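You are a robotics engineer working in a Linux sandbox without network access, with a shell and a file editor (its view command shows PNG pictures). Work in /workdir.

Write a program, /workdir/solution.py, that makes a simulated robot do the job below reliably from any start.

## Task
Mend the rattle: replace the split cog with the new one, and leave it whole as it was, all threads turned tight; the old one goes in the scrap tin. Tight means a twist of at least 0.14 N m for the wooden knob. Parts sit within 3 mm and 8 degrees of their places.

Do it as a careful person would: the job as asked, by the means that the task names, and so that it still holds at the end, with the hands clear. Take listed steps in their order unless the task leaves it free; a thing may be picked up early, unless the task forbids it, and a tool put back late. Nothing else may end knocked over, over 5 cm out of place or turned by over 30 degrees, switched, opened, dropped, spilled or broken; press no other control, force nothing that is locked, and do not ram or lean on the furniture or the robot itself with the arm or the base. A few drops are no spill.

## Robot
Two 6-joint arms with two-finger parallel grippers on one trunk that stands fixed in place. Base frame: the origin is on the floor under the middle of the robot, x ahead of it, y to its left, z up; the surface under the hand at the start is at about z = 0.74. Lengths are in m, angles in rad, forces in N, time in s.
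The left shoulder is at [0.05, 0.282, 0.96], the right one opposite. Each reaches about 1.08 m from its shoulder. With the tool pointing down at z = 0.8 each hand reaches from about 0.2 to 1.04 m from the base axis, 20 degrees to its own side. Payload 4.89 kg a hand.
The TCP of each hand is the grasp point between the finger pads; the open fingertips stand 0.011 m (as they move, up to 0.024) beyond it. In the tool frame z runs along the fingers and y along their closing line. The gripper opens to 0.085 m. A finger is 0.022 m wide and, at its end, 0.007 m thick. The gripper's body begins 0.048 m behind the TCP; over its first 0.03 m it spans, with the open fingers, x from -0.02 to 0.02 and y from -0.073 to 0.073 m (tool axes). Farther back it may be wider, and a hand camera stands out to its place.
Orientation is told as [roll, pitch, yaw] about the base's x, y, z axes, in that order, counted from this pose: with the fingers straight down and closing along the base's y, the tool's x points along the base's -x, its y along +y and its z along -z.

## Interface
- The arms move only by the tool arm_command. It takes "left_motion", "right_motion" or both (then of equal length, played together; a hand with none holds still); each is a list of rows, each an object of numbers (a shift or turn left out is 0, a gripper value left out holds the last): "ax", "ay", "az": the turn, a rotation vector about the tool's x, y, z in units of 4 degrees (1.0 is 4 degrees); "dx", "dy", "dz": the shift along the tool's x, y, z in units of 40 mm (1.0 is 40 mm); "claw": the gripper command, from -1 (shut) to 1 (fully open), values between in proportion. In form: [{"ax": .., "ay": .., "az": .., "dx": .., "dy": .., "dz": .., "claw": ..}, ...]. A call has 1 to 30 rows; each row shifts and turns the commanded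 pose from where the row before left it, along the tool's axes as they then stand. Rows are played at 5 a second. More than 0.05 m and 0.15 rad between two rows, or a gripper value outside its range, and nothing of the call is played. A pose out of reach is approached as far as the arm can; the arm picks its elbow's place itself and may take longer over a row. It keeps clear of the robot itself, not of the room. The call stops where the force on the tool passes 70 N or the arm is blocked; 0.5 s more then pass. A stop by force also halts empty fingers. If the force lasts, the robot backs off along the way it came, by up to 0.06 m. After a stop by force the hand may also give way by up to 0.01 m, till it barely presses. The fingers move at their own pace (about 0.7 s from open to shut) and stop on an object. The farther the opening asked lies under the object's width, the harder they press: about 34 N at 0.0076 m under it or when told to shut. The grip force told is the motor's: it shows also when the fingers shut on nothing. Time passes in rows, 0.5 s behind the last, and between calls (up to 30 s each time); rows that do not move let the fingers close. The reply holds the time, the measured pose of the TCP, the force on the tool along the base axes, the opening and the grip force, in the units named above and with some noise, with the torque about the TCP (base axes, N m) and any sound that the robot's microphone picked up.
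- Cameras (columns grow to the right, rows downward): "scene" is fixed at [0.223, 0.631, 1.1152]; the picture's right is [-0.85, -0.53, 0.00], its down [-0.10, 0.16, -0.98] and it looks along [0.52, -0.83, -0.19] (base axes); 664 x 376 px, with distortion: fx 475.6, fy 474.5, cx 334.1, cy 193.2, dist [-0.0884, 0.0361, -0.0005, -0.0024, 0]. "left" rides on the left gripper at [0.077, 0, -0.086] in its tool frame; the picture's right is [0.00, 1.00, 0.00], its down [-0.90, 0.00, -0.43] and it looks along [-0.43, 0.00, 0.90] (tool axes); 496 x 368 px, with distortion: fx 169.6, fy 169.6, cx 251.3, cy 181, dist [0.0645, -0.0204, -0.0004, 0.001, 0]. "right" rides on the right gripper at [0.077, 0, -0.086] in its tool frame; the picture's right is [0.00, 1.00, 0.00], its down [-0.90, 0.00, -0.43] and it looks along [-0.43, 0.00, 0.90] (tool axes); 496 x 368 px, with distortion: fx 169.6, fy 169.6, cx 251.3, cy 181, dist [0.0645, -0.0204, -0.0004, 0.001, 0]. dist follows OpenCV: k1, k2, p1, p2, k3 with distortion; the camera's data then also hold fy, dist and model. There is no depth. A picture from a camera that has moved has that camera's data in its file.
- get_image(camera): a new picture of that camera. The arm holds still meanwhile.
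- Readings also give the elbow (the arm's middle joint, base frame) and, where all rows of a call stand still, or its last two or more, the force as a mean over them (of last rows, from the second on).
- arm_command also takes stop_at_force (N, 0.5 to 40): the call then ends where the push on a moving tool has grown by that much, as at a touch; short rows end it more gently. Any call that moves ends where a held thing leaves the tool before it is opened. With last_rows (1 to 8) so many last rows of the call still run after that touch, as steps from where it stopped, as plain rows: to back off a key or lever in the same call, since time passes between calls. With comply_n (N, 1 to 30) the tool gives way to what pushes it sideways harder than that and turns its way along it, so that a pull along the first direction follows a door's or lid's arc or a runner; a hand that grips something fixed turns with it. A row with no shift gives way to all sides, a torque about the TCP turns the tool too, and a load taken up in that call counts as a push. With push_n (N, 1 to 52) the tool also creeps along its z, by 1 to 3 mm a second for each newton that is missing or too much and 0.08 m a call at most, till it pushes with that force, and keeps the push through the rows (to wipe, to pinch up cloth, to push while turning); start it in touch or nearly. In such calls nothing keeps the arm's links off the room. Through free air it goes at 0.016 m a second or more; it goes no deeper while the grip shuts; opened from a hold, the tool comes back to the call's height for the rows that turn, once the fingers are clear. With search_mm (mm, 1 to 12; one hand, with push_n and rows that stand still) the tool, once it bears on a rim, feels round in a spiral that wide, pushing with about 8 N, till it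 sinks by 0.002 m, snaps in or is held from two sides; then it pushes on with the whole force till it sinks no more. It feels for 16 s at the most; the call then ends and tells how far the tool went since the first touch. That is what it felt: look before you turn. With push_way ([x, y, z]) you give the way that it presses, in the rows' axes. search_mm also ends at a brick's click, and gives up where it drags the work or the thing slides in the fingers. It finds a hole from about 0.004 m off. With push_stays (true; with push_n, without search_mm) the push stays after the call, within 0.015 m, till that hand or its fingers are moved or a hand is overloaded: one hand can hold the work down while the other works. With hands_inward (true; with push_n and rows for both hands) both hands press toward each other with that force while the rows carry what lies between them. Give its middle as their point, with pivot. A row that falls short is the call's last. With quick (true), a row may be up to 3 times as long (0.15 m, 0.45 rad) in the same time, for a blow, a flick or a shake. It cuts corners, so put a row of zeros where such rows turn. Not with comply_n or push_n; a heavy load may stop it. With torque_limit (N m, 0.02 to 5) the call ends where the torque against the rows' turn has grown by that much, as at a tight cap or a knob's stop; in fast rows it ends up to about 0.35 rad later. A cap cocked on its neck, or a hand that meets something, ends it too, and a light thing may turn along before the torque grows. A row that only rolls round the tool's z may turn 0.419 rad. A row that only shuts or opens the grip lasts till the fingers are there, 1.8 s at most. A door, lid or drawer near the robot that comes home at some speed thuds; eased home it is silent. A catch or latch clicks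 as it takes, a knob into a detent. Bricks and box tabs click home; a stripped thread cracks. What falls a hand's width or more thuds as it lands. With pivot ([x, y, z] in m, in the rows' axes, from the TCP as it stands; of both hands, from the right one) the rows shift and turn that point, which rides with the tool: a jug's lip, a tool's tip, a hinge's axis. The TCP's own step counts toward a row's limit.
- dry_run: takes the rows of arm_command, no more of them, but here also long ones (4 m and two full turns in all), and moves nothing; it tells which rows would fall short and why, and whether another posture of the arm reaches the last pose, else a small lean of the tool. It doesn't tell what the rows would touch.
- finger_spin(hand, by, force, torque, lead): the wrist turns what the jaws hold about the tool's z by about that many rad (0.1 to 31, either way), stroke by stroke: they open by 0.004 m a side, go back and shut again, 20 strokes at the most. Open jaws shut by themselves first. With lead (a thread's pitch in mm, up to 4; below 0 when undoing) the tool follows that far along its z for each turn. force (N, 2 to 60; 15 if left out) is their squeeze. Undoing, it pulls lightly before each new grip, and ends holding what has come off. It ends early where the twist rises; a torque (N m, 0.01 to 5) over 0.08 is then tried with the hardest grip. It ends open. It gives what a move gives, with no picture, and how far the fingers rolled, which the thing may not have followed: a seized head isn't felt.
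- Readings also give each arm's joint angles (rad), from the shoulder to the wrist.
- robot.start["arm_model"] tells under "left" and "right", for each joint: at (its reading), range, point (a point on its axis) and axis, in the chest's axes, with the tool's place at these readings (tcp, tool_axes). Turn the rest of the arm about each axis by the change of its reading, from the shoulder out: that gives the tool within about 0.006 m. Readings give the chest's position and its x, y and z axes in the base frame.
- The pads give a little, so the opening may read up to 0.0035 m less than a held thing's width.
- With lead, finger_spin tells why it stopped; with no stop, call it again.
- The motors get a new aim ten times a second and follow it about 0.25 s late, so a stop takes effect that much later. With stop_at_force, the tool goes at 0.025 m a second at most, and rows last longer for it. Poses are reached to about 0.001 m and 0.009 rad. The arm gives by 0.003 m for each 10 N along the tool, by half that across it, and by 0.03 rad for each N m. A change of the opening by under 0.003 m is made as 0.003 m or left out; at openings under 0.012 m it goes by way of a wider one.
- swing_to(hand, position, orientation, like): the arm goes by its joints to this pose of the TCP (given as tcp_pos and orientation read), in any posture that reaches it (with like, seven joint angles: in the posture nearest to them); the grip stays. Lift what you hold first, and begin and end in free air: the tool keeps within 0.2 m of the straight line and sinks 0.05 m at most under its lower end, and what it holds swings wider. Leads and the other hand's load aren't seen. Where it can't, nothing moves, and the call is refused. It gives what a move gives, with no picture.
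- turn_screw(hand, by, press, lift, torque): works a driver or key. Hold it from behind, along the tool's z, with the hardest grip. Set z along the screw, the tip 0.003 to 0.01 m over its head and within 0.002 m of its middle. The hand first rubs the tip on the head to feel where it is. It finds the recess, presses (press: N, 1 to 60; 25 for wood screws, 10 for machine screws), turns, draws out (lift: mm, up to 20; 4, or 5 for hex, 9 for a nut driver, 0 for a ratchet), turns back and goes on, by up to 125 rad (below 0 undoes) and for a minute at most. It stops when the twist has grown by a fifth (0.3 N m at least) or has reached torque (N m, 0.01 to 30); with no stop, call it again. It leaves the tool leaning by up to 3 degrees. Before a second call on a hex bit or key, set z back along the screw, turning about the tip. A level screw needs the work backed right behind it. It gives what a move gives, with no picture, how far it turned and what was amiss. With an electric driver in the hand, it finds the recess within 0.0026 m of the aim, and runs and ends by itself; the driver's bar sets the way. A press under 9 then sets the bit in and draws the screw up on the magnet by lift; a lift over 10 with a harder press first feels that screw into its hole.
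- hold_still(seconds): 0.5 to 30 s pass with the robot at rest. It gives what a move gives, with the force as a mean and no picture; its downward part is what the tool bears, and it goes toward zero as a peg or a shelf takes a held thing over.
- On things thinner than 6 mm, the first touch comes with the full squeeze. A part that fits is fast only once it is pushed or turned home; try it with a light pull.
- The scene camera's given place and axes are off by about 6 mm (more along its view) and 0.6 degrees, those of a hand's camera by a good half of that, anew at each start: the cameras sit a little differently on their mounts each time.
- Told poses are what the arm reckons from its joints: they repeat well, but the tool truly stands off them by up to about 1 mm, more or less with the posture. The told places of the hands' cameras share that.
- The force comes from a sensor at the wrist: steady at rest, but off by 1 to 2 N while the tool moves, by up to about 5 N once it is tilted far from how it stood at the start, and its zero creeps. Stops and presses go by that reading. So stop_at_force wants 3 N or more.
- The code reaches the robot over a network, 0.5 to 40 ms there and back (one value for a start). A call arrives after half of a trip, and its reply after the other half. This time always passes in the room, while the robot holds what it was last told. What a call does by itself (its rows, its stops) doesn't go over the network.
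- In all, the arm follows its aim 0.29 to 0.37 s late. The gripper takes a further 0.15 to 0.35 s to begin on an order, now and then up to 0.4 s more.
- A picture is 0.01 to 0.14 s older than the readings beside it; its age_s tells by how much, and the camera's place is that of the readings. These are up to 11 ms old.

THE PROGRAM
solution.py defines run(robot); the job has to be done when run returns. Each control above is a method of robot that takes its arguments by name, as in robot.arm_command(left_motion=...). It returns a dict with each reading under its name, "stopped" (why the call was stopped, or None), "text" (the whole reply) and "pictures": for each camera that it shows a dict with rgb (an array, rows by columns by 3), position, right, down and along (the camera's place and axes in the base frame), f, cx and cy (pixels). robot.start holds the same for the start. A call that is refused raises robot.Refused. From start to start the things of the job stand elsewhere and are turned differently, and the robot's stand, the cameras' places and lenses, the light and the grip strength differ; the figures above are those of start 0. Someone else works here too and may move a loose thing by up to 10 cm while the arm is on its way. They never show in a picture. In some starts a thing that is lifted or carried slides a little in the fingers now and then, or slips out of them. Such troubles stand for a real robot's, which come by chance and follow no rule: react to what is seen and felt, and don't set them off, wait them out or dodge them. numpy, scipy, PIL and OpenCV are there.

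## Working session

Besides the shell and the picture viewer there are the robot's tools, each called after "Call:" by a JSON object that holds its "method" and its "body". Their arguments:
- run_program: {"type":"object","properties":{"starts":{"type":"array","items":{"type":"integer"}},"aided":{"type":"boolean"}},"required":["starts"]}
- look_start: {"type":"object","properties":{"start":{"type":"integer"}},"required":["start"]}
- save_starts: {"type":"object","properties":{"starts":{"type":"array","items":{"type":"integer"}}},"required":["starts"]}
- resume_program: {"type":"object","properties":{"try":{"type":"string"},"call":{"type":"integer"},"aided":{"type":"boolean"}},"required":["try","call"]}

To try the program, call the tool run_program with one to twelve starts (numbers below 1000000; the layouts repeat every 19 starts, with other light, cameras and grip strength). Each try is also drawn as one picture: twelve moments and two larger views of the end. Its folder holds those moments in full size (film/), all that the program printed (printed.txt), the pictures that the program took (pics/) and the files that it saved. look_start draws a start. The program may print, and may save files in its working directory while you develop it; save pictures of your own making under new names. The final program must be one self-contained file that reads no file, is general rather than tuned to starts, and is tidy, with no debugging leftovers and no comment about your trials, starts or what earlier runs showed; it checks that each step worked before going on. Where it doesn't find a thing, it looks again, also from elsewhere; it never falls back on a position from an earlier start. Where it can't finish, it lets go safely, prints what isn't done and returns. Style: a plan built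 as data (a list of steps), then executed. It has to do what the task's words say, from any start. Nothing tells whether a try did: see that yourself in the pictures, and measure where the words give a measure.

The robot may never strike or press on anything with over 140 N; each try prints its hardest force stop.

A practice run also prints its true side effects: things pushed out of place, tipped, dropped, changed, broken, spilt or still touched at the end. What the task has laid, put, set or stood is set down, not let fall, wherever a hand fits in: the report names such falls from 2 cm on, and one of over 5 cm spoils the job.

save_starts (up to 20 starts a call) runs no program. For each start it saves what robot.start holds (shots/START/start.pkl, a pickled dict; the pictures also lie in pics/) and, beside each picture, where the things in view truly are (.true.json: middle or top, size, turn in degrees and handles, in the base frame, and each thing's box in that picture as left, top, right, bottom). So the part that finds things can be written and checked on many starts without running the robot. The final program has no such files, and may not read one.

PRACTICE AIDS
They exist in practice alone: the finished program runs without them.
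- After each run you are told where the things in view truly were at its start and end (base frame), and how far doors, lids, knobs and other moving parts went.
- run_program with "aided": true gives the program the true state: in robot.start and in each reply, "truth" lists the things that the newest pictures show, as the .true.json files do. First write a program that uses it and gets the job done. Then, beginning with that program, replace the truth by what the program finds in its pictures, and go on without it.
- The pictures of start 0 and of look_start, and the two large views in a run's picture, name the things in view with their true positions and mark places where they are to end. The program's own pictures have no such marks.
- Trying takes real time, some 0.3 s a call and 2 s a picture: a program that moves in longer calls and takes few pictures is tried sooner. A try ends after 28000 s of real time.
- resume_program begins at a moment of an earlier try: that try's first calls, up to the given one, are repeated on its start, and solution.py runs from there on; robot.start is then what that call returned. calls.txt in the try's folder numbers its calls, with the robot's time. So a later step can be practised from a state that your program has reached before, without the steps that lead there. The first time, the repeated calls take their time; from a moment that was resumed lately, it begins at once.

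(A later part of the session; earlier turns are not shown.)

```bash
cd /workdir; ls; wc -l src/*; cat runs/013_start24/trace.txt | head -150
```

```text
dev
pics
runs
shots
solution.py
src
start0
   12 src/00_head.py
  102 src/10_geometry.py
   68 src/20_solids.py
   90 src/30_view.py
  160 src/35_fit.py
  102 src/40_things.py
  148 src/45_find.py
  106 src/50_hand.py
   56 src/60_bench.py
  390 src/70_job.py
   35 src/90_plan.py
 1269 total
== move the idle hand out of the way  #0 t=0.0
== find the rattle  #1 t=3.4
      spot top cheek 0.68 [0.598 0.088 0.878]
      spot top cheek 0.56 [0.602 0.088 0.878]
== measure the rattle  #8 t=10.4
    #22 arm_command {'stop_at_force': 3} p [0.5975, 0.0881, 0.9131] F [0.2, 0.0, 0.9] w 0.0205 ['touch']
   stand [599.7, 145.2, 739.8] -90.07 frame -90.07
== find the scrap tin  #23 t=36.8
      spot scrap tin 0.92 [ 0.462 -0.155  0.74 ]
      spot scrap tin 0.0 None
      spot scrap tin 0.79 [ 0.463 -0.154  0.74 ]
== find the new cog  #23 t=36.8
      spot new cog 0.94 [ 0.644 -0.09   0.74 ]
      spot new cog 0.93 [ 0.645 -0.09   0.74 ]
      spot new cog 0.94 [ 0.645 -0.09   0.74 ]
== unscrew the knob  #23 t=36.8
      grasp yaw 0 lean 0
    #27 finger_spin {'hand': 'left', 'by': -31.0, 'lead': -1.25, 'force': 30} p [0.5999, 0.1449, 0.9267] F [-0.2, -0.4, -0.1] w 0.0475 ['fingers rolled: -11.886', 'strokes: 6']
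    #28 finger_spin {'hand': 'left', 'by': -31.0, 'lead': -1.25, 'force': 30} p [0.5995, 0.145, 0.9293] F [-0.1, 0.3, 0.2] w 0.0475 ['fingers rolled: -12.566', 'strokes: 5']
    #29 finger_spin {'hand': 'left', 'by': -31.0, 'lead': -1.25, 'force': 30} p [0.5993, 0.1443, 0.9316] F [0.0, 0.1, 0.0] w 0.0475 ['fingers rolled: -12.566', 'strokes: 5']
    #30 finger_spin {'hand': 'left', 'by': -31.0, 'lead': -1.25, 'force': 30} p [0.5998, 0.1437, 0.937] F [0.0, 0.1, 0.2] w 0.0321 ['fingers rolled: -3.142', 'strokes: 2', 'stopped: it has come off its thread and is still held']
== set the knob aside  #30 t=257.1
    #36 arm_command {'stop_at_force': 3} p [0.5493, 0.255, 0.7638] F [0.7, 0.6, 1.0] w 0.0321 ['touch']
== set the collar aside  #38 t=274.8
      grasp yaw 0 lean 0
   still brass collar True shift [0.0, 0.0, 0.0] ('err', [-0.3, 0.2, 0.2]) pic 6
    #52 arm_command {'stop_at_force': 3} p [0.5295, 0.3349, 0.7648] F [0.2, -0.4, 0.9] w 0.0281 ['touch']
== set the top cheek aside  #54 t=301.4
      grasp yaw -90 lean 1
   still top cheek True shift [0.0, 0.0, 0.0] ('err', [-0.3, 0.2, 1.2]) pic 7
    #67 arm_command {'stop_at_force': 3} p [0.5496, 0.4348, 0.7638] F [-0.3, 0.1, 0.9] w 0.0481 ['touch']
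== put the split cog in the scrap tin  #69 t=328.5
      grasp yaw -90 lean 0
   still split cog True shift [0.0, 0.0, 0.0] ('err', [-0.3, 0.2, -0.2]) pic 8
      spot scrap tin 0.65 [ 0.464 -0.154  0.74 ]
   still scrap tin True shift [2.2, 0.3, -0.0] ('err', [0.1, 0.8, -0.2]) pic 9
    #83 arm_command {'stop_at_force': 3} p [0.4614, -0.1545, 0.7681] F [0.6, 0.0, 2.0] w 0.0497 ['touch']
== fit the new cog  #85 t=358.0
      grasp yaw 17 lean 0
      spot new cog 0.75 [ 0.646 -0.09   0.74 ]
   still new cog True shift [2.3, 0.5, -0.0] ('err', [-0.1, 0.2, -0.2]) pic 10
   load new cog slid [-0.1, 0.1, -0.6] [0.0, 1.2, 0.5] ('err', [0.1, 1.1, 0.5], 'tilt', 0) pic 11
    #100 arm_command {'stop_at_force': 5} p [0.5998, 0.1452, 0.876] F [0.5, -0.4, 1.2] w 0.0497 ['touch']
   still new cog True shift [0.0, 0.0, 0.0] ('err', [-0.3, 0.2, -0.2]) pic 12
== see how the frame stands  #103 t=385.3
   stand [599.7, 145.2, 739.8] -90.07 frame -90.2
== fit the top cheek  #106 t=389.0
      grasp yaw 0 lean 0
      spot top cheek 1.0 [0.551 0.435 0.74 ]
   still top cheek True shift [0.6, -0.0, 0.0] ('err', [-0.2, -0.4, -0.2]) pic 14
   load top cheek slid [0.0, -0.1, -0.2] [-0.0, 1.0, 3.1] ('err', [-0.2, -0.8, 0.5], 'tilt', 0) pic 15
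    #120 arm_command {'stop_at_force': 5} p [0.5996, 0.0888, 0.9012] F [0.2, 0.5, 1.2] w 0.0481 ['touch']
   still top cheek True shift [0.0, 0.0, 0.0] ('err', [-0.5, 0.2, 1.2]) pic 16
== fit the collar  #123 t=416.2
      grasp yaw 0 lean 0
      spot brass collar 0.86 [0.529 0.335 0.74 ]
   still brass collar True shift [0.5, 0.3, -0.0] ('err', [0.3, 0.2, -0.2]) pic 17
   load brass collar slid [-0.2, -0.0, -0.9] [-0.0, 0.6, -0.0] ('err', [0.4, 0.1, 0.7], 'tilt', 0) pic 18
    #138 arm_command {'stop_at_force': 5} p [0.6, 0.1455, 0.9135] F [0.2, 0.2, 2.1] w 0.0281 ['touch']
   still brass collar True shift [0.0, 0.0, 0.0] ('err', [-0.3, 0.2, 0.2]) pic 19
== set the knob on its thread  #141 t=443.8
      grasp yaw -23 lean 0
      spot wooden knob 0.7 [0.55  0.255 0.74 ]
   still wooden knob True shift [-0.6, 0.3, 0.0] ('err', [-0.3, 0.0, -0.2]) pic 20
   load wooden knob slid [-0.1, -0.0, -0.5] [-0.0, 0.7, -0.0] ('err', [-0.2, -0.1, 0.5], 'tilt', 1) pic 21
    #156 arm_command {'stop_at_force': 5} p [0.5996, 0.1449, 0.9321] F [0.7, -0.8, 0.7] w 0.0316 ['touch']
== turn the knob tight  #156 t=465.7
    #157 finger_spin {'hand': 'left', 'by': 31.0, 'lead': 1.25, 'force': 30, 'torque': 0.2} p [0.5991, 0.1451, 0.9294] F [0.2, 0.8, 0.4] w 0.0473 ['fingers rolled: 18.675', 'strokes: 7']
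    #158 finger_spin {'hand': 'left', 'by': 31.0, 'lead': 1.25, 'force': 30, 'torque': 0.2} p [0.5998, 0.1449, 0.9266] F [0.4, 0.4, 0.0] w 0.0473 ['fingers rolled: 15.708', 'strokes: 6']
    #159 finger_spin {'hand': 'left', 'by': 31.0, 'lead': 1.25, 'force': 30, 'torque': 0.2} p [0.6002, 0.1448, 0.9265] F [0.6, 0.1, 0.5] w 0.0473 ['fingers rolled: 3.264', 'strokes: 4', 'stopped: the twist at the wrist rose to the torque asked for']
== take the hand away  #160 t=639.4
!! The rattle is mended.
end 162 643.3 cpu 14
```

```bash
cd /workdir; cat src/00_head.py src/10_geometry.py src/20_solids.py src/30_view.py
```

```text
"""Mend the rattle: take it apart, swap the split cog for the new one, and build it up again.

The left hand does the work and its camera does the looking. Lengths are in m, angles in rad.
"""

from dataclasses import dataclass, replace
from functools import lru_cache

import cv2
import numpy as np
from scipy.spatial.transform import Rotation

# ---------------------------------------------------------------- geometry

QUARTER = np.pi / 2
UP = np.array([0.0, 0.0, 1.0])
TOOL_DOWN = np.diag([-1.0, 1.0, -1.0])


class Trouble(Exception):
    """A step did not work as it should."""


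class Slipped(Trouble):
    """The held part is no longer in the fingers."""


def turn(vector):
    return cv2.Rodrigues(np.asarray(vector, float))[0]


def turn_vector(matrix):
    return Rotation.from_matrix(matrix).as_rotvec()


def about_z(angle):
    return turn([0.0, 0.0, angle])


def wrap(angle, period=2 * np.pi):
    return (angle + period / 2) % period - period / 2


def flat_distance(a, b):
    return float(np.hypot(a[0] - b[0], a[1] - b[1]))


class Pose:
    """A place and an orientation; `a @ b` chains them and `pose(points)` maps points."""

    def __init__(self, p=(0, 0, 0), R=None):
        self.p = np.array(p, float)
        self.R = np.eye(3) if R is None else np.array(R, float)

    def __matmul__(self, other):
        return Pose(self(other.p), self.R @ other.R)

    def __call__(self, points):
        return np.asarray(points, float) @ self.R.T + self.p

    def inverse(self):
        return Pose(-self.p @ self.R, self.R.T)

    def shifted(self, by):
        return Pose(self.p + by, self.R)

    def raised(self, by):
        return self.shifted(by * UP)

    def at_height(self, z):
        return self.raised(z - self.p[2])

    def nudged(self, change):
        """Shifted by change[:3] and turned by change[3:], both along the outer axes."""
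        return Pose(self.p + change[:3], turn(change[3:]) @ self.R)

    @property
    def yaw(self):
        return float(np.arctan2(self.R[1, 0], self.R[0, 0]))

    @property
    def tilt(self):
        return float(np.arccos(np.clip(self.R[2, 2], -1.0, 1.0)))


def upright(x, y, z, yaw=0.0):
    return Pose((x, y, z), about_z(yaw))


def tool_at(x, y, z, yaw=0.0):
    return Pose((x, y, z), about_z(yaw) @ TOOL_DOWN)


def yaw_and_lean(tool):
    """Splits the tool's orientation into a turn about the vertical and a lean that follows it."""
    R = tool.R @ TOOL_DOWN
    yaw = float(np.arctan2(R[1, 0] - R[0, 1], R[0, 0] + R[1, 1]))
    return yaw, turn_vector(R @ about_z(-yaw))


def way_between(start, goal, step, turn_step, start_yaw=None):
    """Tool poses along a straight line, the goal last. The wrist turns through 0, never round the back."""
    (yaw0, lean0), (yaw1, lean1) = yaw_and_lean(start), yaw_and_lean(goal)
    if start_yaw is not None:
        yaw0 = start_yaw
    if abs(wrap(yaw1 - yaw0)) < 0.3:
        yaw1 = yaw0 + wrap(yaw1 - yaw0)
    angle = np.hypot(yaw1 - yaw0, np.linalg.norm(lean1 - lean0))
    count = int(np.ceil(max(np.linalg.norm(goal.p - start.p) / step, angle / turn_step, 1e-9)))
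    return [Pose(start.p + share * (goal.p - start.p),
                 turn(lean0 + share * (lean1 - lean0)) @ about_z(yaw0 + share * (yaw1 - yaw0)) @ TOOL_DOWN)
            for share in np.arange(1, count + 1) / count]


# ---------------------------------------------------------------- solids

def block(x0, x1, y0, y1, z0, z1):
    return np.array([(x, y, z) for x in (x0, x1) for y in (y0, y1) for z in (z0, z1)])


def rings(profile, count=48):
    """Points on a turned body, from its profile of (radius, height) pairs."""
    angle = 2 * np.pi * np.arange(count) / count
    return np.concatenate([np.stack([r * np.cos(angle), r * np.sin(angle), 0 * angle + z], -1) for r, z in profile])


def filled(solids, spacing=0.008):
    """Points spread through convex solids that are given by their corners."""
    shares = np.linspace(0.0, 1.0, 7)[:, None, None, None]
    inner = np.concatenate([(c[:, None] + shares * (c[None] - c[:, None])).reshape(-1, 3) for c in solids])
    kept = np.unique(np.round(inner / spacing), axis=0, return_index=True)[1]
    return np.concatenate([*solids, inner[kept]])


def finger_length(opening):
    """How far the fingertips stand beyond the TCP; they swing back as they open."""
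    return float(np.interp(opening, [0.025, 0.035, 0.045, 0.055, 0.065, 0.075, 0.085],
                           [0.0239, 0.023, 0.0216, 0.0199, 0.0173, 0.0144, 0.0107]))


def gripper_solids(opening):
    """The gripper as convex solids in the tool's frame."""
    tip, half = finger_length(opening), opening / 2
    finger = [
        block(-0.011, 0.011, half, half + 0.008, tip - 0.038, tip),
        np.vstack([block(-0.009, 0.009, half + 0.007, half + 0.012, tip - 0.012, tip - 0.012),
                   block(-0.014, 0.014, half + 0.007, half + 0.021, tip - 0.035, tip - 0.05)]),
        np.vstack([block(-0.02, 0.02, half + 0.001, half + 0.032, tip - 0.042, tip - 0.05),
                   block(-0.02, 0.02, 0.006, 0.064 + 0.11 * opening, -0.08, -0.085)]),
    ]
    palm = np.vstack([block(-0.02, 0.02, -0.018, 0.018, -0.048, -0.05),
                      block(-0.026, 0.026, -0.03, 0.03, -0.06, -0.062),
                      block(-0.036, 0.036, -0.04, 0.04, -0.08, -0.085)])
    return [*finger, *(solid * (1, -1, 1) for solid in finger), palm]


@lru_cache
def hand_points(millimetres):
    """Points all over the gripper at this opening, its camera and the wrist."""
    camera = block(0.04, 0.1, -0.022, 0.022, -0.125, -0.072)
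    wrist = rings([(0.043, -0.08), (0.046, -0.15), (0.065, -0.19), (0.065, -0.28)], 8)
    return np.concatenate([filled(gripper_solids(millimetres / 1000)), filled([camera, wrist], 0.015)])


class Obstacle:
    """A box that the hand has to keep off."""

    def __init__(self, pose, x0, x1, y0, y1, z0, z1):
        self.inward = (pose @ Pose(((x0 + x1) / 2, (y0 + y1) / 2, (z0 + z1) / 2))).inverse()
        self.half = np.array([x1 - x0, y1 - y0, z1 - z0]) / 2

    def distance(self, points):
        """To the nearest of the points; below 0 if one lies inside."""
        beyond = np.abs(self.inward(points)) - self.half
        return float((np.linalg.norm(np.maximum(beyond, 0.0), axis=1) + np.minimum(beyond.max(1), 0.0)).min())


def clearance(points, poses, obstacles):
    swept = np.concatenate([pose(points) for pose in poses])
    return min(obstacle.distance(swept) for obstacle in obstacles)


# ---------------------------------------------------------------- pictures

DARK = 4.0  # added to each colour, so that the logarithms of dark pixels stay calm


class Camera:
    """What is known of one hand's camera: its mount on the tool and the table's colour in it."""

    def __init__(self, tool, picture):
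        told = Pose(picture["position"], np.array([picture[k] for k in ("right", "down", "along")]).T)
        self.mount = tool.inverse() @ told
        self.mount.R = turn(turn_vector(self.mount.R))
        rgb = np.asarray(picture["rgb"], np.float32)
        self.wood = table_colour(rgb)


def table_colour(rgb):
    """The commonest colour in the middle of a picture taken over the table."""
    rows, columns = rgb.shape[:2]
    middle = cv2.blur(rgb, (5, 5))[int(0.3 * rows):int(0.6 * rows), int(0.15 * columns):int(0.85 * columns)]
    middle = middle.reshape(-1, 3) + DARK
    tint = np.log(middle[:, :2] / middle[:, 1:])
    centre = np.median(tint, axis=0)
    for _ in range(3):
        apart = np.linalg.norm(tint - centre, axis=1)
        near = apart <= np.percentile(apart, 50)
        centre = np.median(tint[near], axis=0)
    return np.median(middle[near], axis=0)


class View:
    """One picture of a hand's camera, with the pose of the tool at that moment."""

    def __init__(self, picture, tool, opening, camera):
        self.tool, self.camera = tool, camera
        self.focal = np.array([picture["f"], picture.get("fy", picture["f"])])
        self.centre = np.array([picture["cx"], picture["cy"]])
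        self.dist = np.array(picture.get("dist", np.zeros(5)), float)
        rgb = (np.asarray(picture["rgb"], np.float32) + DARK) / camera.wood.astype(np.float32)
        self.rgb = cv2.GaussianBlur(rgb, (0, 0), 0.6)
        self.clear = np.pad(np.ones(np.subtract(rgb.shape[:2], 4), np.float32), 2)
        for solid in gripper_solids(opening):
            self.hide(solid)

    @property
    def eye(self):
        return self.tool @ self.camera.mount

    def project(self, points, eye=None):
        q = (eye or self.eye).inverse()(points)
        depth = np.maximum(q[..., 2], 1e-4)
        x, y = q[..., 0] / depth, q[..., 1] / depth
        k1, k2, p1, p2, k3 = self.dist
        r2 = np.minimum(x * x + y * y, 3.0)
        gain = 1 + r2 * (k1 + r2 * (k2 + r2 * k3))
        return np.stack([x * gain + 2 * p1 * x * y + p2 * (r2 + 2 * x * x),
                         y * gain + 2 * p2 * x * y + p1 * (r2 + 2 * y * y)], -1) * self.focal + self.centre

    def hide(self, solid):
        """Takes the pixels of a convex solid, given in the tool's frame, for hidden."""
        corners = np.clip(self.project(solid, self.camera.mount), -2000, 2000).round().astype(np.int32)
        cv2.fillConvexPoly(self.clear, cv2.convexHull(corners), 0.0)

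    def colours(self, pixels):
        return sample(self.rgb, pixels)

    def shows(self, pixels):
        return sample(self.clear, pixels) > 0.99

    def sees(self, points):
        return self.shows(self.project(points))


def sample(image, pixels):
    """Interpolates an image at an array of (column, row) pairs."""
    flat = np.clip(pixels, -100, 3000).reshape(-1, 2).astype(np.float32)
    count = len(flat)
    flat = np.concatenate([flat, np.zeros((256 - count % 256, 2), np.float32)]).reshape(-1, 256, 2)
    values = cv2.remap(image, flat, None, cv2.INTER_LINEAR, borderMode=cv2.BORDER_REPLICATE)
    return values.reshape((-1,) + image.shape[2:])[:count].reshape(pixels.shape[:-1] + image.shape[2:])


def tints(rgb):
    """Redness, yellowness and lightness. The first two are 0 for the table's wood, in shadow too."""
    log = np.log(np.maximum(rgb, 1e-3))
    light = log.mean(-1)
    shade = np.minimum(light, 0.0)
    return log[..., 0] - log[..., 1] + 0.04 * shade, log[..., 1] - log[..., 2] + 0.125 * shade, light
```

```bash
cd /workdir; cat src/35_fit.py src/40_things.py
```

```text
# ---------------------------------------------------------------- fitting outlines to pictures

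def between(value, zero, one):
    return np.clip((value - zero) / (one - zero), 0.0, 1.0)


def likeness(material, rgb):
    """From 0 to 1: how much these colours look like the material."""
    red, yellow, light = tints(rgb)
    if material == "paint":
        return between(red - 0.7 * yellow, 0.3, 0.42)
    if material == "brass":
        return between(yellow + 0.4 * np.maximum(light - 0.3, 0.0), 0.28, 0.4) * between(red, 0.25, 0.17)
    if material == "boxwood":
        return between(yellow, 0.05, 0.12) * between(yellow, 0.45, 0.35) * between(red - 0.25 * yellow, 0.13, 0.08)
    if material == "walnut":
        return (between(red - 0.3 * yellow, 0.05, 0.11) * between(red - 0.7 * yellow, 0.42, 0.32)
                * between(light, 0.0, -0.25))
    if material == "grey":
        return between(red + yellow, -0.12, -0.2) * between(red, -0.02, -0.06) * between(red, -0.3, -0.22)
    if material == "paper":
        return between(red + yellow, -0.09, -0.16) * between(red, -0.24, -0.18) * between(light, -0.3, 0.0)
    return between(np.hypot(red, 0.7 * yellow), 0.09, 0.06)


class Edges:
    """Points on a thing's edges, in its own frame, each with a step along its edge.

    Seen from above, the material lies to the left of each step. `contrast` holds two ways to weigh
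    the logarithms of red, green and blue; by one of them the material outdoes what lies beyond it.
    """

    def __init__(self, points, steps, contrast, weight=1.0):
        self.points, self.steps = np.array(points, float), np.array(steps, float)
        self.contrast = np.broadcast_to(np.array(contrast, float), (len(self.points), 2, 3)).copy()
        self.weight = np.broadcast_to(np.array(weight, float), len(self.points)).copy()

    def __add__(self, other):
        return Edges(*(np.concatenate([getattr(self, k), getattr(other, k)])
                       for k in ("points", "steps", "contrast", "weight")))

    def in_picture(self, view, pose, eye=None):
        """Pixels of the points, and unit normals that point away from the material."""
        pixels = view.project(pose(self.points), eye)
        along = view.project(pose(self.points + 1e-4 * self.steps), eye) - pixels
        along /= np.linalg.norm(along, axis=-1, keepdims=True) + 1e-12
        return pixels, np.stack([-along[:, 1], along[:, 0]], -1)


def along_path(corners, z, spacing, contrast, weight=1.0, closed=True):
    corners = np.array(corners, float)
    points, steps = [], []
    for a, b in zip(corners if closed else corners[:-1], np.roll(corners, -1, 0)):
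        length = np.linalg.norm(b - a)
        count = max(1, int(length / spacing))
        for share in (np.arange(count) + 1) / (count + 1):
            points.append([*(a + share * (b - a)), z])
            steps.append([*((b - a) / length), 0.0])
    return Edges(points, steps, contrast, weight)


def around_circle(x, y, z, radius, count, contrast, weight=1.0, hole=False):
    angle = 2 * np.pi * (np.arange(count) + 0.5) / count
    out = np.stack([np.cos(angle), np.sin(angle), 0 * angle], -1)
    return Edges([x, y, z] + radius * out, np.cross(UP, out) * (-1 if hole else 1), contrast, weight)


def rectangle(x0, x1, y0, y1):
    return [(x0, y0), (x1, y0), (x1, y1), (x0, y1)]


EDGE_CONTRAST = 0.06


def measure_edges(view, edges, pixels, normals, reach):
    """For each point: how many pixels along its normal the edge lies, and how clear it is (0 to 1)."""
    offsets = np.arange(-reach - 1.0, reach + 1.01, 0.5)
    spots = pixels[:, None] + offsets[None, :, None] * normals[:, None]
    rgb = view.colours(spots)
    fall = rgb[:, :-2] - rgb[:, 2:]
    relative = np.einsum("psc,pkc->psk", fall / rgb[:, 1:-1], edges.contrast).max(-1)
    size = np.linalg.norm(fall, axis=-1)
    peak = np.zeros(size.shape, bool)
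    peak[:, 1:-1] = (size[:, 1:-1] >= size[:, :-2]) & (size[:, 1:-1] > size[:, 2:])
    clarity = np.tanh(np.maximum(relative, 0) / (2 * EDGE_CONTRAST)) * peak
    best = np.argmax(clarity * np.exp(-0.5 * (offsets[1:-1] / reach) ** 2), 1).clip(1, size.shape[1] - 2)
    row = np.arange(len(best))
    before, at, after = (size[row, best + k] for k in (-1, 0, 1))
    fine = np.clip(0.5 * (before - after) / np.minimum(before - 2 * at + after, -1e-9), -0.5, 0.5)
    shown = view.shows(pixels - 1.5 * normals) & view.shows(pixels + 1.5 * normals)
    return offsets[1:-1][best] + 0.5 * fine, clarity[row, best] * shown, shown


def fit_edges(scene, spread, reaches=(3.0, 2.0, 1.5, 1.5), start=None):
    """Finds the parameters at which a model's edges lie on those in the pictures.

    `scene(parameters)` lists (view, edges, pose of the thing, pose of the camera). The parameters
    are held toward 0 by their `spread`. Also returns the share of visible points that found an edge.
    """
    spread = np.array(spread, float)
    value = np.zeros(len(spread)) if start is None else np.array(start, float)
    support = 0.0
    for reach in reaches:
        items = scene(value)
        probes = [scene(value + 1e-5 * axis) for axis in np.eye(len(value))]
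        slopes, offsets, weights, clear, visible = [], [], [], [], []
        for i, (view, edges, pose, eye) in enumerate(items):
            pixels, normals = edges.in_picture(view, pose, eye)
            offset, clarity, shown = measure_edges(view, edges, pixels, normals, reach)
            moved = [view.project(probe[i][2](probe[i][1].points), probe[i][3]) - pixels for probe in probes]
            slopes.append(np.stack([(m * normals).sum(-1) / 1e-5 for m in moved], -1))
            offsets.append(offset)
            weights.append(clarity * edges.weight)
            clear.append(clarity)
            visible.append(shown)
        slopes, offsets, weights, clear, visible = map(np.concatenate, (slopes, offsets, weights, clear, visible))
        change = np.zeros(len(value))
        for scale in np.array([1.0, 0.5, 0.3, 0.25]) * reach:
            trust = weights / (1 + ((offsets - slopes @ change) / scale) ** 2) ** 2
            change = np.linalg.solve(slopes.T @ (slopes * trust[:, None]) + np.diag(spread ** -2.0),
                                     slopes.T @ (offsets * trust) - value / spread ** 2)
        value = value + change
        found = (np.abs(offsets - slopes @ change) < 0.8) & (clear > 0.25)
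        support = found.sum() / max(visible.sum(), 0.35 * len(visible))
    return value, float(support)


def best_of(view, edges, pose, shifts, turns=(0.0,)):
    """Of all the shifts (base axes) and turns about its own z, the pose with the clearest edges."""
    log = cv2.GaussianBlur(np.log(view.rgb), (0, 0), 0.6)
    slope_u, slope_v = (cv2.Sobel(log, cv2.CV_32F, *order, ksize=3, scale=0.125) for order in ((1, 0), (0, 1)))
    best = (-np.inf, pose)
    for angle in turns:
        turned = Pose(pose.p, pose.R @ about_z(angle))
        normals = edges.in_picture(view, turned)[1]
        pixels = view.project(turned(edges.points)[None] + shifts[:, None])
        fall = -(sample(slope_u, pixels) * normals[:, :1] + sample(slope_v, pixels) * normals[:, 1:])
        relative = np.einsum("spc,pkc->spk", fall, edges.contrast).max(-1)
        clarity = np.tanh(relative / (2 * EDGE_CONTRAST)) * view.shows(pixels)
        scores = clarity @ edges.weight / edges.weight.sum()
        if scores.max() > best[0]:
            best = (float(scores.max()), turned.shifted(shifts[scores.argmax()]))
    return best[1], best[0]


def lattice(reach, step, rise=0.0):
    side = np.arange(-round(reach / step), round(reach / step) + 1) * step
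    heights = np.arange(-round(rise / step), round(rise / step) + 1) * step
    return np.stack(np.meshgrid(side, side, heights), -1).reshape(-1, 3)


def silhouette(body, view, pose, count, contrast, weight=1.0):
    """The outline that a convex body has in this view."""
    angle = 2 * np.pi * np.arange(count) / count
    outward = np.stack([np.cos(angle), np.sin(angle)], -1)
    outermost = np.argmax(view.project(pose(body)) @ outward.T, 0)
    steps = np.stack([outward[:, 1], -outward[:, 0], 0 * angle], -1) @ view.eye.R.T @ pose.R
    return Edges(body[outermost], steps, contrast, weight)


# ---------------------------------------------------------------- the things of the job

# Weights of log red, green and blue by which a material stands out from what lies round it.
REDDER, YELLOWER, GREYER = (1.0, -1.0, 0.0), (0.5, 0.8, -1.3), (-1.2, 0.0, 1.2)
LIGHTER, DARKER = (0.4, 0.3, 0.0), (-0.35, -0.35, 0.0)
PAINT, BOXWOOD, BRASS, WALNUT = (REDDER, LIGHTER), (YELLOWER, LIGHTER), (YELLOWER, LIGHTER), (REDDER, DARKER)
GREY, PAPER, HOLE = (GREYER, DARKER), (GREYER, LIGHTER), (LIGHTER, LIGHTER)


@dataclass(frozen=True, eq=False)
class Thing:
    """Something on the table. Its own frame has its origin in the middle of its foot."""
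    name: str
    material: str
    size: tuple                 # along its own x, y and z
    period: float               # the least turn after which it looks the same; 0 if it is round
    contrast: tuple             # of its outline
    edges: Edges                # on its upper face
    body: np.ndarray = None     # its hull, if it is a turned piece
    seat: Pose = None           # its place in the rattle, from the spindle at the table's height
    width: float = 0.0          # between the pads
    grip_height: float = 0.0    # of the TCP over its foot
    grip_period: float = np.pi  # between the ways that the fingers can close on it

    def outline(self, view, pose):
        if self.period:
            return self.edges
        outline = silhouette(self.body, view, pose, 40, self.contrast)
        return outline + self.edges if self.edges else outline

    @property
    def solid(self):
        x, y, z = self.size
        return block(-x / 2, x / 2, -y / 2, y / 2, 0.0, z) if self.body is None else self.body


COG_HEIGHT, SQUARE = 0.026, 0.0046


def cog_edges(contrast):
    tooth = [(0.0181, 6.7), (0.0261, 17.55), (0.0261, 27.45), (0.0181, 38.3)]
    corners = [about_z(np.radians(45 * k + angle))[:2, 0] * radius for k in range(8) for radius, angle in tooth]
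    hole = rectangle(-SQUARE, SQUARE, -SQUARE, SQUARE)[::-1]
    return along_path(corners, COG_HEIGHT, 0.0028, contrast) + along_path(hole, COG_HEIGHT, 0.0022, HOLE, 2.0)


def cheek_edges():
    edges = along_path(rectangle(-0.086, 0.086, -0.024, 0.024), 0.011, 0.004, PAINT)
    for x, y, radius in ((0.066, 0.0156, 0.0037), (0.066, -0.0156, 0.0037), (-0.056, 0.0, 0.0043)):
        edges += around_circle(x, y, 0.011, radius, 10, HOLE, hole=True)
    return edges


LEAFLET_FACE = Pose((0.0, -0.0955, 0.004), turn((np.radians(60), 0.0, 0.0)))


def leaflet_edges():
    face = along_path(rectangle(-0.21, 0.21, 0.0, 0.3), 0.0, 0.012, PAPER)
    return Edges(LEAFLET_FACE(face.points), face.steps @ LEAFLET_FACE.R.T, PAPER)


KNOB = Thing("wooden knob", "walnut", (0.031, 0.031, 0.027), 0.0, WALNUT, None,
             rings([(0.0105, 0.0), (0.0152, 0.007), (0.0154, 0.014), (0.0144, 0.02), (0.0129, 0.0245),
                    (0.004, 0.027)], 40),
             Pose((0.0, 0.0, 0.161)), 0.032, 0.0245, np.pi / 8)
COLLAR = Thing("brass collar", "brass", (0.028, 0.028, 0.01), 0.0, BRASS,
               around_circle(0.0, 0.0, 0.01, 0.0041, 14, HOLE, hole=True),
               rings([(0.0132, 0.0), (0.014, 0.001), (0.014, 0.009), (0.0132, 0.01)], 40),
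               Pose((0.0, 0.0, 0.1484)), 0.028, 0.025, np.pi / 8)
CHEEK = Thing("top cheek", "paint", (0.172, 0.048, 0.011), 2 * np.pi, PAINT, cheek_edges(), None,
              Pose((0.056, 0.0, 0.1384), turn((0.0, -0.017, 0.0))), 0.048, 0.0225)
NEW_COG = Thing("new cog", "boxwood", (0.05, 0.05, COG_HEIGHT), QUARTER, BOXWOOD, cog_edges(BOXWOOD),
                rings([(0.0255, 0.0), (0.0255, COG_HEIGHT)], 40), Pose((0.0, 0.0, 0.111)), 0.0496, 0.025, np.pi / 4)
OLD_COG = replace(NEW_COG, name="split cog", material="grey", contrast=GREY, edges=cog_edges(GREY))
TIN = Thing("scrap tin", "grey", (0.13, 0.1, 0.028), np.pi, PAPER,
            along_path(rectangle(-0.065, 0.065, -0.05, 0.05), 0.028, 0.006, PAPER))
LEAFLET = Thing("leaflet", "paper", (0.42, 0.193, 0.265), 2 * np.pi, PAPER, leaflet_edges())

# The rattle, from its spindle at the table's height, with x along its frame.
SPINDLE_TIP = 0.173
THREAD_START = 0.168
OPEN_FRAME = (along_path(rectangle(0.102, 0.142, -0.024, 0.024), 0.139, 0.004, PAINT)
              + along_path([(0.1, 0.024), (-0.03, 0.024), (-0.03, -0.024), (0.1, -0.024)], 0.111, 0.005, PAINT,
                           closed=False))
STAND_BOXES = [(-0.034, 0.165, -0.041, 0.041, 0.0, 0.011), (-0.034, 0.034, -0.041, 0.041, 0.0, 0.041),
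               (-0.017, 0.136, -0.017, 0.017, 0.0, 0.1), (-0.004, 0.004, -0.004, 0.004, 0.1, SPINDLE_TIP)]
FRAME_BOXES = [(-0.03, 0.142, -0.024, 0.024, 0.1, 0.111), (0.102, 0.142, -0.024, 0.024, 0.1, 0.139),
               (0.021, 0.102, -0.002, 0.002, 0.111, 0.136), (0.118, 0.126, -0.02, 0.02, 0.139, 0.148)]
TIN_FLOOR = 0.004
TIN_BOXES = [(-0.065, 0.065, -0.05, -0.046, 0.0, 0.028), (-0.065, 0.065, 0.046, 0.05, 0.0, 0.028),
             (-0.065, -0.061, -0.05, 0.05, 0.0, 0.028), (0.061, 0.065, -0.05, 0.05, 0.0, 0.028)]


def obstacles_of(thing, pose):
    if thing is LEAFLET:
        return [Obstacle(pose @ LEAFLET_FACE, -0.212, 0.212, -0.003, 0.303, -0.1, 0.003)]
    if thing is TIN:
        return [Obstacle(pose, *box) for box in TIN_BOXES]
    x, y, z = thing.size
    return [Obstacle(pose, -x / 2, x / 2, -y / 2, y / 2, 0.0, z)]
```

```bash
cd /workdir; cat src/45_find.py src/50_hand.py
```

```text
# ---------------------------------------------------------------- finding things

CELL = 0.0025


def ground_plan(around, reach):
    side = np.arange(-round(reach / CELL), round(reach / CELL) + 1) * CELL
    return np.stack(np.meshgrid(around[0] + side, around[1] + side, [0.0]), -1)[:, :, 0]


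def material_map(view, material, plan, z):
    """How much each cell of the plan looks like the material at this height, and which cells are seen."""
    pixels = view.project(plan + z * UP)
    shown = view.shows(pixels)
    return likeness(material, view.colours(pixels)) * shown, shown


@lru_cache(maxsize=None)
def stencil(thing, yaw):
    """Weights on a ground plan: they add up to 1 over the thing and to -1 in a band round it."""
    length, breadth = np.array(thing.size[:2]) / 2
    band = np.clip(0.5 * breadth, 0.01, 0.03)
    cells = ground_plan((0.0, 0.0), np.hypot(length, breadth) + 2 * band) @ about_z(yaw)
    x, y = cells[..., 0], cells[..., 1]
    if thing.body is not None:
        beyond = np.hypot(x, y) - length
        inside, outside = beyond < -0.15 * length, (beyond > 0.004) & (beyond < 0.004 + band)
    else:
        beyond = np.maximum(np.abs(x) - length, np.abs(y) - breadth)
        inside, outside = beyond < 0, (beyond > 0.002) & (beyond < 0.002 + band)
    return (inside / inside.sum() - outside / outside.sum()).astype(np.float32)


def patches(likeness_map, plan, thing, foot, count):
    """The places on the map that are shaped most like the thing, as (score, pose)."""
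    yaws = [0.0] if thing.body is not None else np.radians(np.arange(0, 180, 7.5))
    scores = np.array([cv2.filter2D(likeness_map.astype(np.float32), -1, stencil(thing, yaw),
                                    borderType=cv2.BORDER_CONSTANT) for yaw in yaws])
    best, found = scores.max(0), []
    for _ in range(count):
        row, column = np.unravel_index(best.argmax(), best.shape)
        x, y = plan[row, column, :2]
        found.append((float(best[row, column]), upright(x, y, foot, yaws[scores[:, row, column].argmax()])))
        best[np.hypot(plan[..., 0] - x, plan[..., 1] - y) < max(thing.size[1], 0.03)] = -1.0
    return found


def refine(thing, views, pose, spread, reaches=(3.0, 2.0, 1.5, 1.5), axes=np.eye(3), start=None):
    """Fits the thing's pose to the pictures; `spread` holds its shift and turn along the given axes."""
    outlines = [thing.outline(view, pose) for view in views]

    def changed(change):
        return pose.nudged(np.concatenate([axes @ change[:3], axes @ change[3:]]))

    change, support = fit_edges(
        lambda change: [(view, edges, changed(change), view.eye) for view, edges in zip(views, outlines)],
        np.maximum(spread, 1e-6), reaches, start)
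    return changed(change), support


def settle(thing, view, guess, reach):
    """The pose of a thing that lies level within `reach` of the guess, and the support that it has."""
    pixel = np.linalg.norm(guess.p - view.eye.p) / view.focal[0]
    if thing.period == QUARTER:
        turns = np.radians(np.arange(-20, 25, 5))
    elif thing.period:
        turns = np.radians(np.arange(-6, 7, 2))
    else:
        turns = [0.0]
    if thing is CHEEK:
        turns = np.concatenate([turns, turns + np.pi])
    pose = best_of(view, thing.outline(view, guess), guess, lattice(reach, max(pixel, reach / 8)), turns)[0]
    pose, support = refine(thing, [view], pose, (0.004, 0.004, 0.0, 0.0, 0.0, 0.08 if thing.period else 0.0))
    if thing.period == QUARTER:
        pose = squared_up(view, pose)
    return pose, support


def squared_up(view, pose):
    """A cog's teeth repeat every eighth of a turn; the dark corners of its square hole tell which it is."""
    light = tints(view.colours(view.project(pose(rings([(1.15 * SQUARE, COG_HEIGHT)], 8)))))[2]
    return pose if light[1::2].mean() < light[0::2].mean() else pose @ Pose(R=about_z(np.pi / 4))


def sightings(thing, view, around, reach, foot, count=3):
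    """Where the thing may lie with its foot at this height, as (sureness, pose), the surest first."""
    plan = ground_plan(around, reach + max(thing.size[:2]) / 2 + 0.02)
    height = (0.85 if thing.period else 0.55) * thing.size[2]
    found = []
    for score, guess in patches(material_map(view, thing.material, plan, foot + height)[0], plan, thing, foot, count):
        if score > 0.1:
            pose, support = settle(thing, view, guess, 0.006 + 0.05 * thing.size[0] if thing.period else 0.003)
            found.append((score * support, pose))
    return sorted(found, key=lambda sighting: -sighting[0])


def find_leaflet(views, rattle):
    """The pose of the leaflet that leans on its prop somewhere near, facing the robot; None if there is none."""
    x, y = np.meshgrid(np.arange(-0.27, 0.28, 0.06), [-0.03, 0.015, 0.07, 0.15, 0.23])
    sign = np.where((np.abs(x) < 0.22) & (y > 0), 1.0, -1.0).ravel()
    face = LEAFLET_FACE(np.stack([0.93 * x, y, 0 * x], -1).reshape(-1, 3))
    face[:, 2] = np.maximum(face[:, 2], 0.0)
    places = rattle.p + lattice(0.3, 0.02) + (0.25, 0.0, 0.0)
    paper = [cv2.blur((likeness("paper", view.rgb) - 0.4) * view.clear, (5, 5)) for view in views]
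    score, pose = 0.0, None
    for yaw in np.radians(np.arange(-150, -29, 6)):
        points = places[:, None] + face @ about_z(yaw).T
        scores = sum(sample(image, view.project(points)) @ sign for view, image in zip(views, paper))
        if scores.max() > score:
            score, pose = scores.max(), Pose(places[scores.argmax()], about_z(yaw))
    if pose is None:
        return None
    pose, support = refine(LEAFLET, views, pose, (0.02, 0.02, 0.0, 0.0, 0.0, 0.1), (12.0, 8.0, 5.0, 3.0, 2.0))
    return pose if support > 0.3 else None


def knob_end_first(view, cheek):
    """The cheek's pose, turned if need be so that its spindle hole lies at the end with the knob."""
    knob = CHEEK.seat.inverse() @ KNOB.seat.raised(0.015)
    ways = [cheek, cheek @ Pose(R=about_z(np.pi))]
    paint = [likeness("paint", view.colours(view.project((way @ knob)(rings([(0.008, 0.0)], 8))))).mean()
             for way in ways]
    return ways[int(np.argmin(paint))]


def calibrate(camera, views, cheek):
    """Fits the top cheek's pose and the camera's mount to views from several sides, and corrects the mount."""
    def posed(change):
        return cheek.nudged([*change[:3], 0.0, 0.0, change[3]]), camera.mount.nudged(change[4:])

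    def scene(change):
        pose, mount = posed(change)
        return [(view, CHEEK.edges, pose, view.tool @ mount) for view in views]

    change, support = fit_edges(scene, [0.005, 0.005, 0.0003, 0.05] + [0.004] * 3 + [0.008] * 3,
                                (10.0, 8.0, 6.0, 4.0, 3.0, 2.0, 1.5, 1.5))
    pose, camera.mount = posed(change)
    return pose, support


def frame_seen(view, frame):
    """The pose of the open frame, which can only have turned about its spindle, and the support that it has."""
    guess = best_of(view, OPEN_FRAME, frame, np.zeros((1, 3)), np.radians(np.arange(-60, 60, 0.5)))[0]
    change, support = fit_edges(lambda change: [(view, OPEN_FRAME, guess.nudged([*change[:2], 0, 0, 0, change[2]]),
                                                 view.eye)], (0.0001, 0.0001, 0.02))
    return guess.nudged([0.0, 0.0, 0.0, 0.0, 0.0, change[2]]), support


# ---------------------------------------------------------------- the hands

ROW_SHIFT, ROW_TURN, ROWS_IN_A_CALL = 0.04, np.radians(4), 30
FULLY_OPEN = 0.085


def rows_through(start, poses):
    rows = []
    for before, after in zip([start, *poses], poses):
        step = before.inverse() @ after
        values = [*(step.p / ROW_SHIFT), *(turn_vector(step.R) / ROW_TURN)]
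        rows.append({key: float(value) for key, value in zip(("dx", "dy", "dz", "ax", "ay", "az"), values)})
    return rows


def claw(opening):
    return {"claw": float(np.clip(2 * opening / FULLY_OPEN - 1, -1.0, 1.0))}


class Hand:
    """One arm. `pose` is where its tool is measured to be, `aim` where it was last told to be."""

    def __init__(self, robot, side):
        self.robot, self.side = robot, side
        self.camera = None
        self.read(robot.start)
        self.aim = self.pose
        self.steady = False

    def read(self, reply):
        position, angles, joints, self.opening, force = (
            reply[f"{self.side}_{name}"] for name in ("tcp_pos", "orientation", "joint angles", "opening",
                                                      "contact_force"))
        self.pose = Pose(position, Rotation.from_euler("xyz", angles).as_matrix() @ TOOL_DOWN)
        self.force = np.array(force)
        self.wrist = (joints[-1] - joints[0]) * (1 if self.side == "left" else -1)
        self.stopped, self.text = reply["stopped"], reply["text"]
        if "left the tool" in self.text:
            self.aim = self.pose
            raise Slipped("the part slipped out of the fingers")

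    def way_to(self, goal, step, turn_step):
        yaw = self.wrist + wrap(yaw_and_lean(self.aim)[0] - self.wrist)
        return way_between(self.aim, goal, step, turn_step, yaw)

    def play(self, rows, **options):
        self.steady = False
        self.read(self.robot.arm_command(**{f"{self.side}_motion": rows}, **options))

    def move(self, goal, step=0.035, opening=None, feel=None):
        """Goes straight to the goal. With `feel` it ends at a touch of that force; tells whether it did."""
        way = self.way_to(goal, step, 0.13) + ([] if feel else [goal] * 2)
        while way:
            poses, way = way[:ROWS_IN_A_CALL], way[ROWS_IN_A_CALL:]
            rows = rows_through(self.aim, poses)
            if opening is not None:
                rows[0].update(claw(opening))
            self.play(rows, **({"stop_at_force": feel} if feel else {}))
            if self.stopped:
                self.aim = self.nearest_on([self.aim, *poses])
                if feel:
                    return True
                raise Trouble(f"the {self.side} hand was stopped on its way: {self.stopped}")
            self.aim = poses[-1]
        miss = self.pose.p - goal.p
        if np.linalg.norm(miss) > 0.006:
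            self.aim = self.pose
            raise Trouble(f"the {self.side} hand fell {np.linalg.norm(miss):.3f} m short of its goal")
        if not feel:
            self.aim = goal.nudged(0.4 * np.array([*miss, *turn_vector(self.pose.R @ goal.R.T)]))
            self.steady = True
        return False

    def nearest_on(self, way):
        """Where on this way the tool has stopped."""
        along = way[-1].p - way[0].p
        share = np.clip((self.pose.p - way[0].p) @ along / max(along @ along, 1e-12), 0.0, 1.0)
        return Pose(way[0].p + share * along, turn(share * turn_vector(way[-1].R @ way[0].R.T)) @ way[0].R)

    def reaches(self, goals):
        way = self.way_to(goals[0], 0.3, 1.0)
        for start, goal in zip(goals, goals[1:]):
            way += way_between(start, goal, 0.3, 1.0)
        reply = self.robot.dry_run(**{f"{self.side}_motion": rows_through(self.aim, way)})
        return "every row is in reach" in reply["text"]

    def grip(self, opening):
        self.play([claw(opening)])

    def spin(self, by, lead, **options):
        """Turns what is between the jaws along its thread; tells how far the fingers rolled."""
        self.steady = False
        reply = self.robot.finger_spin(hand=self.side, by=by, lead=lead, force=30, **options)
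        self.read(reply)
        self.aim = self.pose
        return abs(float(reply["fingers rolled"]))

    def look(self):
        if not self.steady:
            self.play([{}, {}])
            self.steady = True
        picture = self.robot.get_image(camera=self.side)["pictures"][self.side]
        self.camera = self.camera or Camera(self.pose, picture)
        return View(picture, self.pose, self.opening, self.camera)
```

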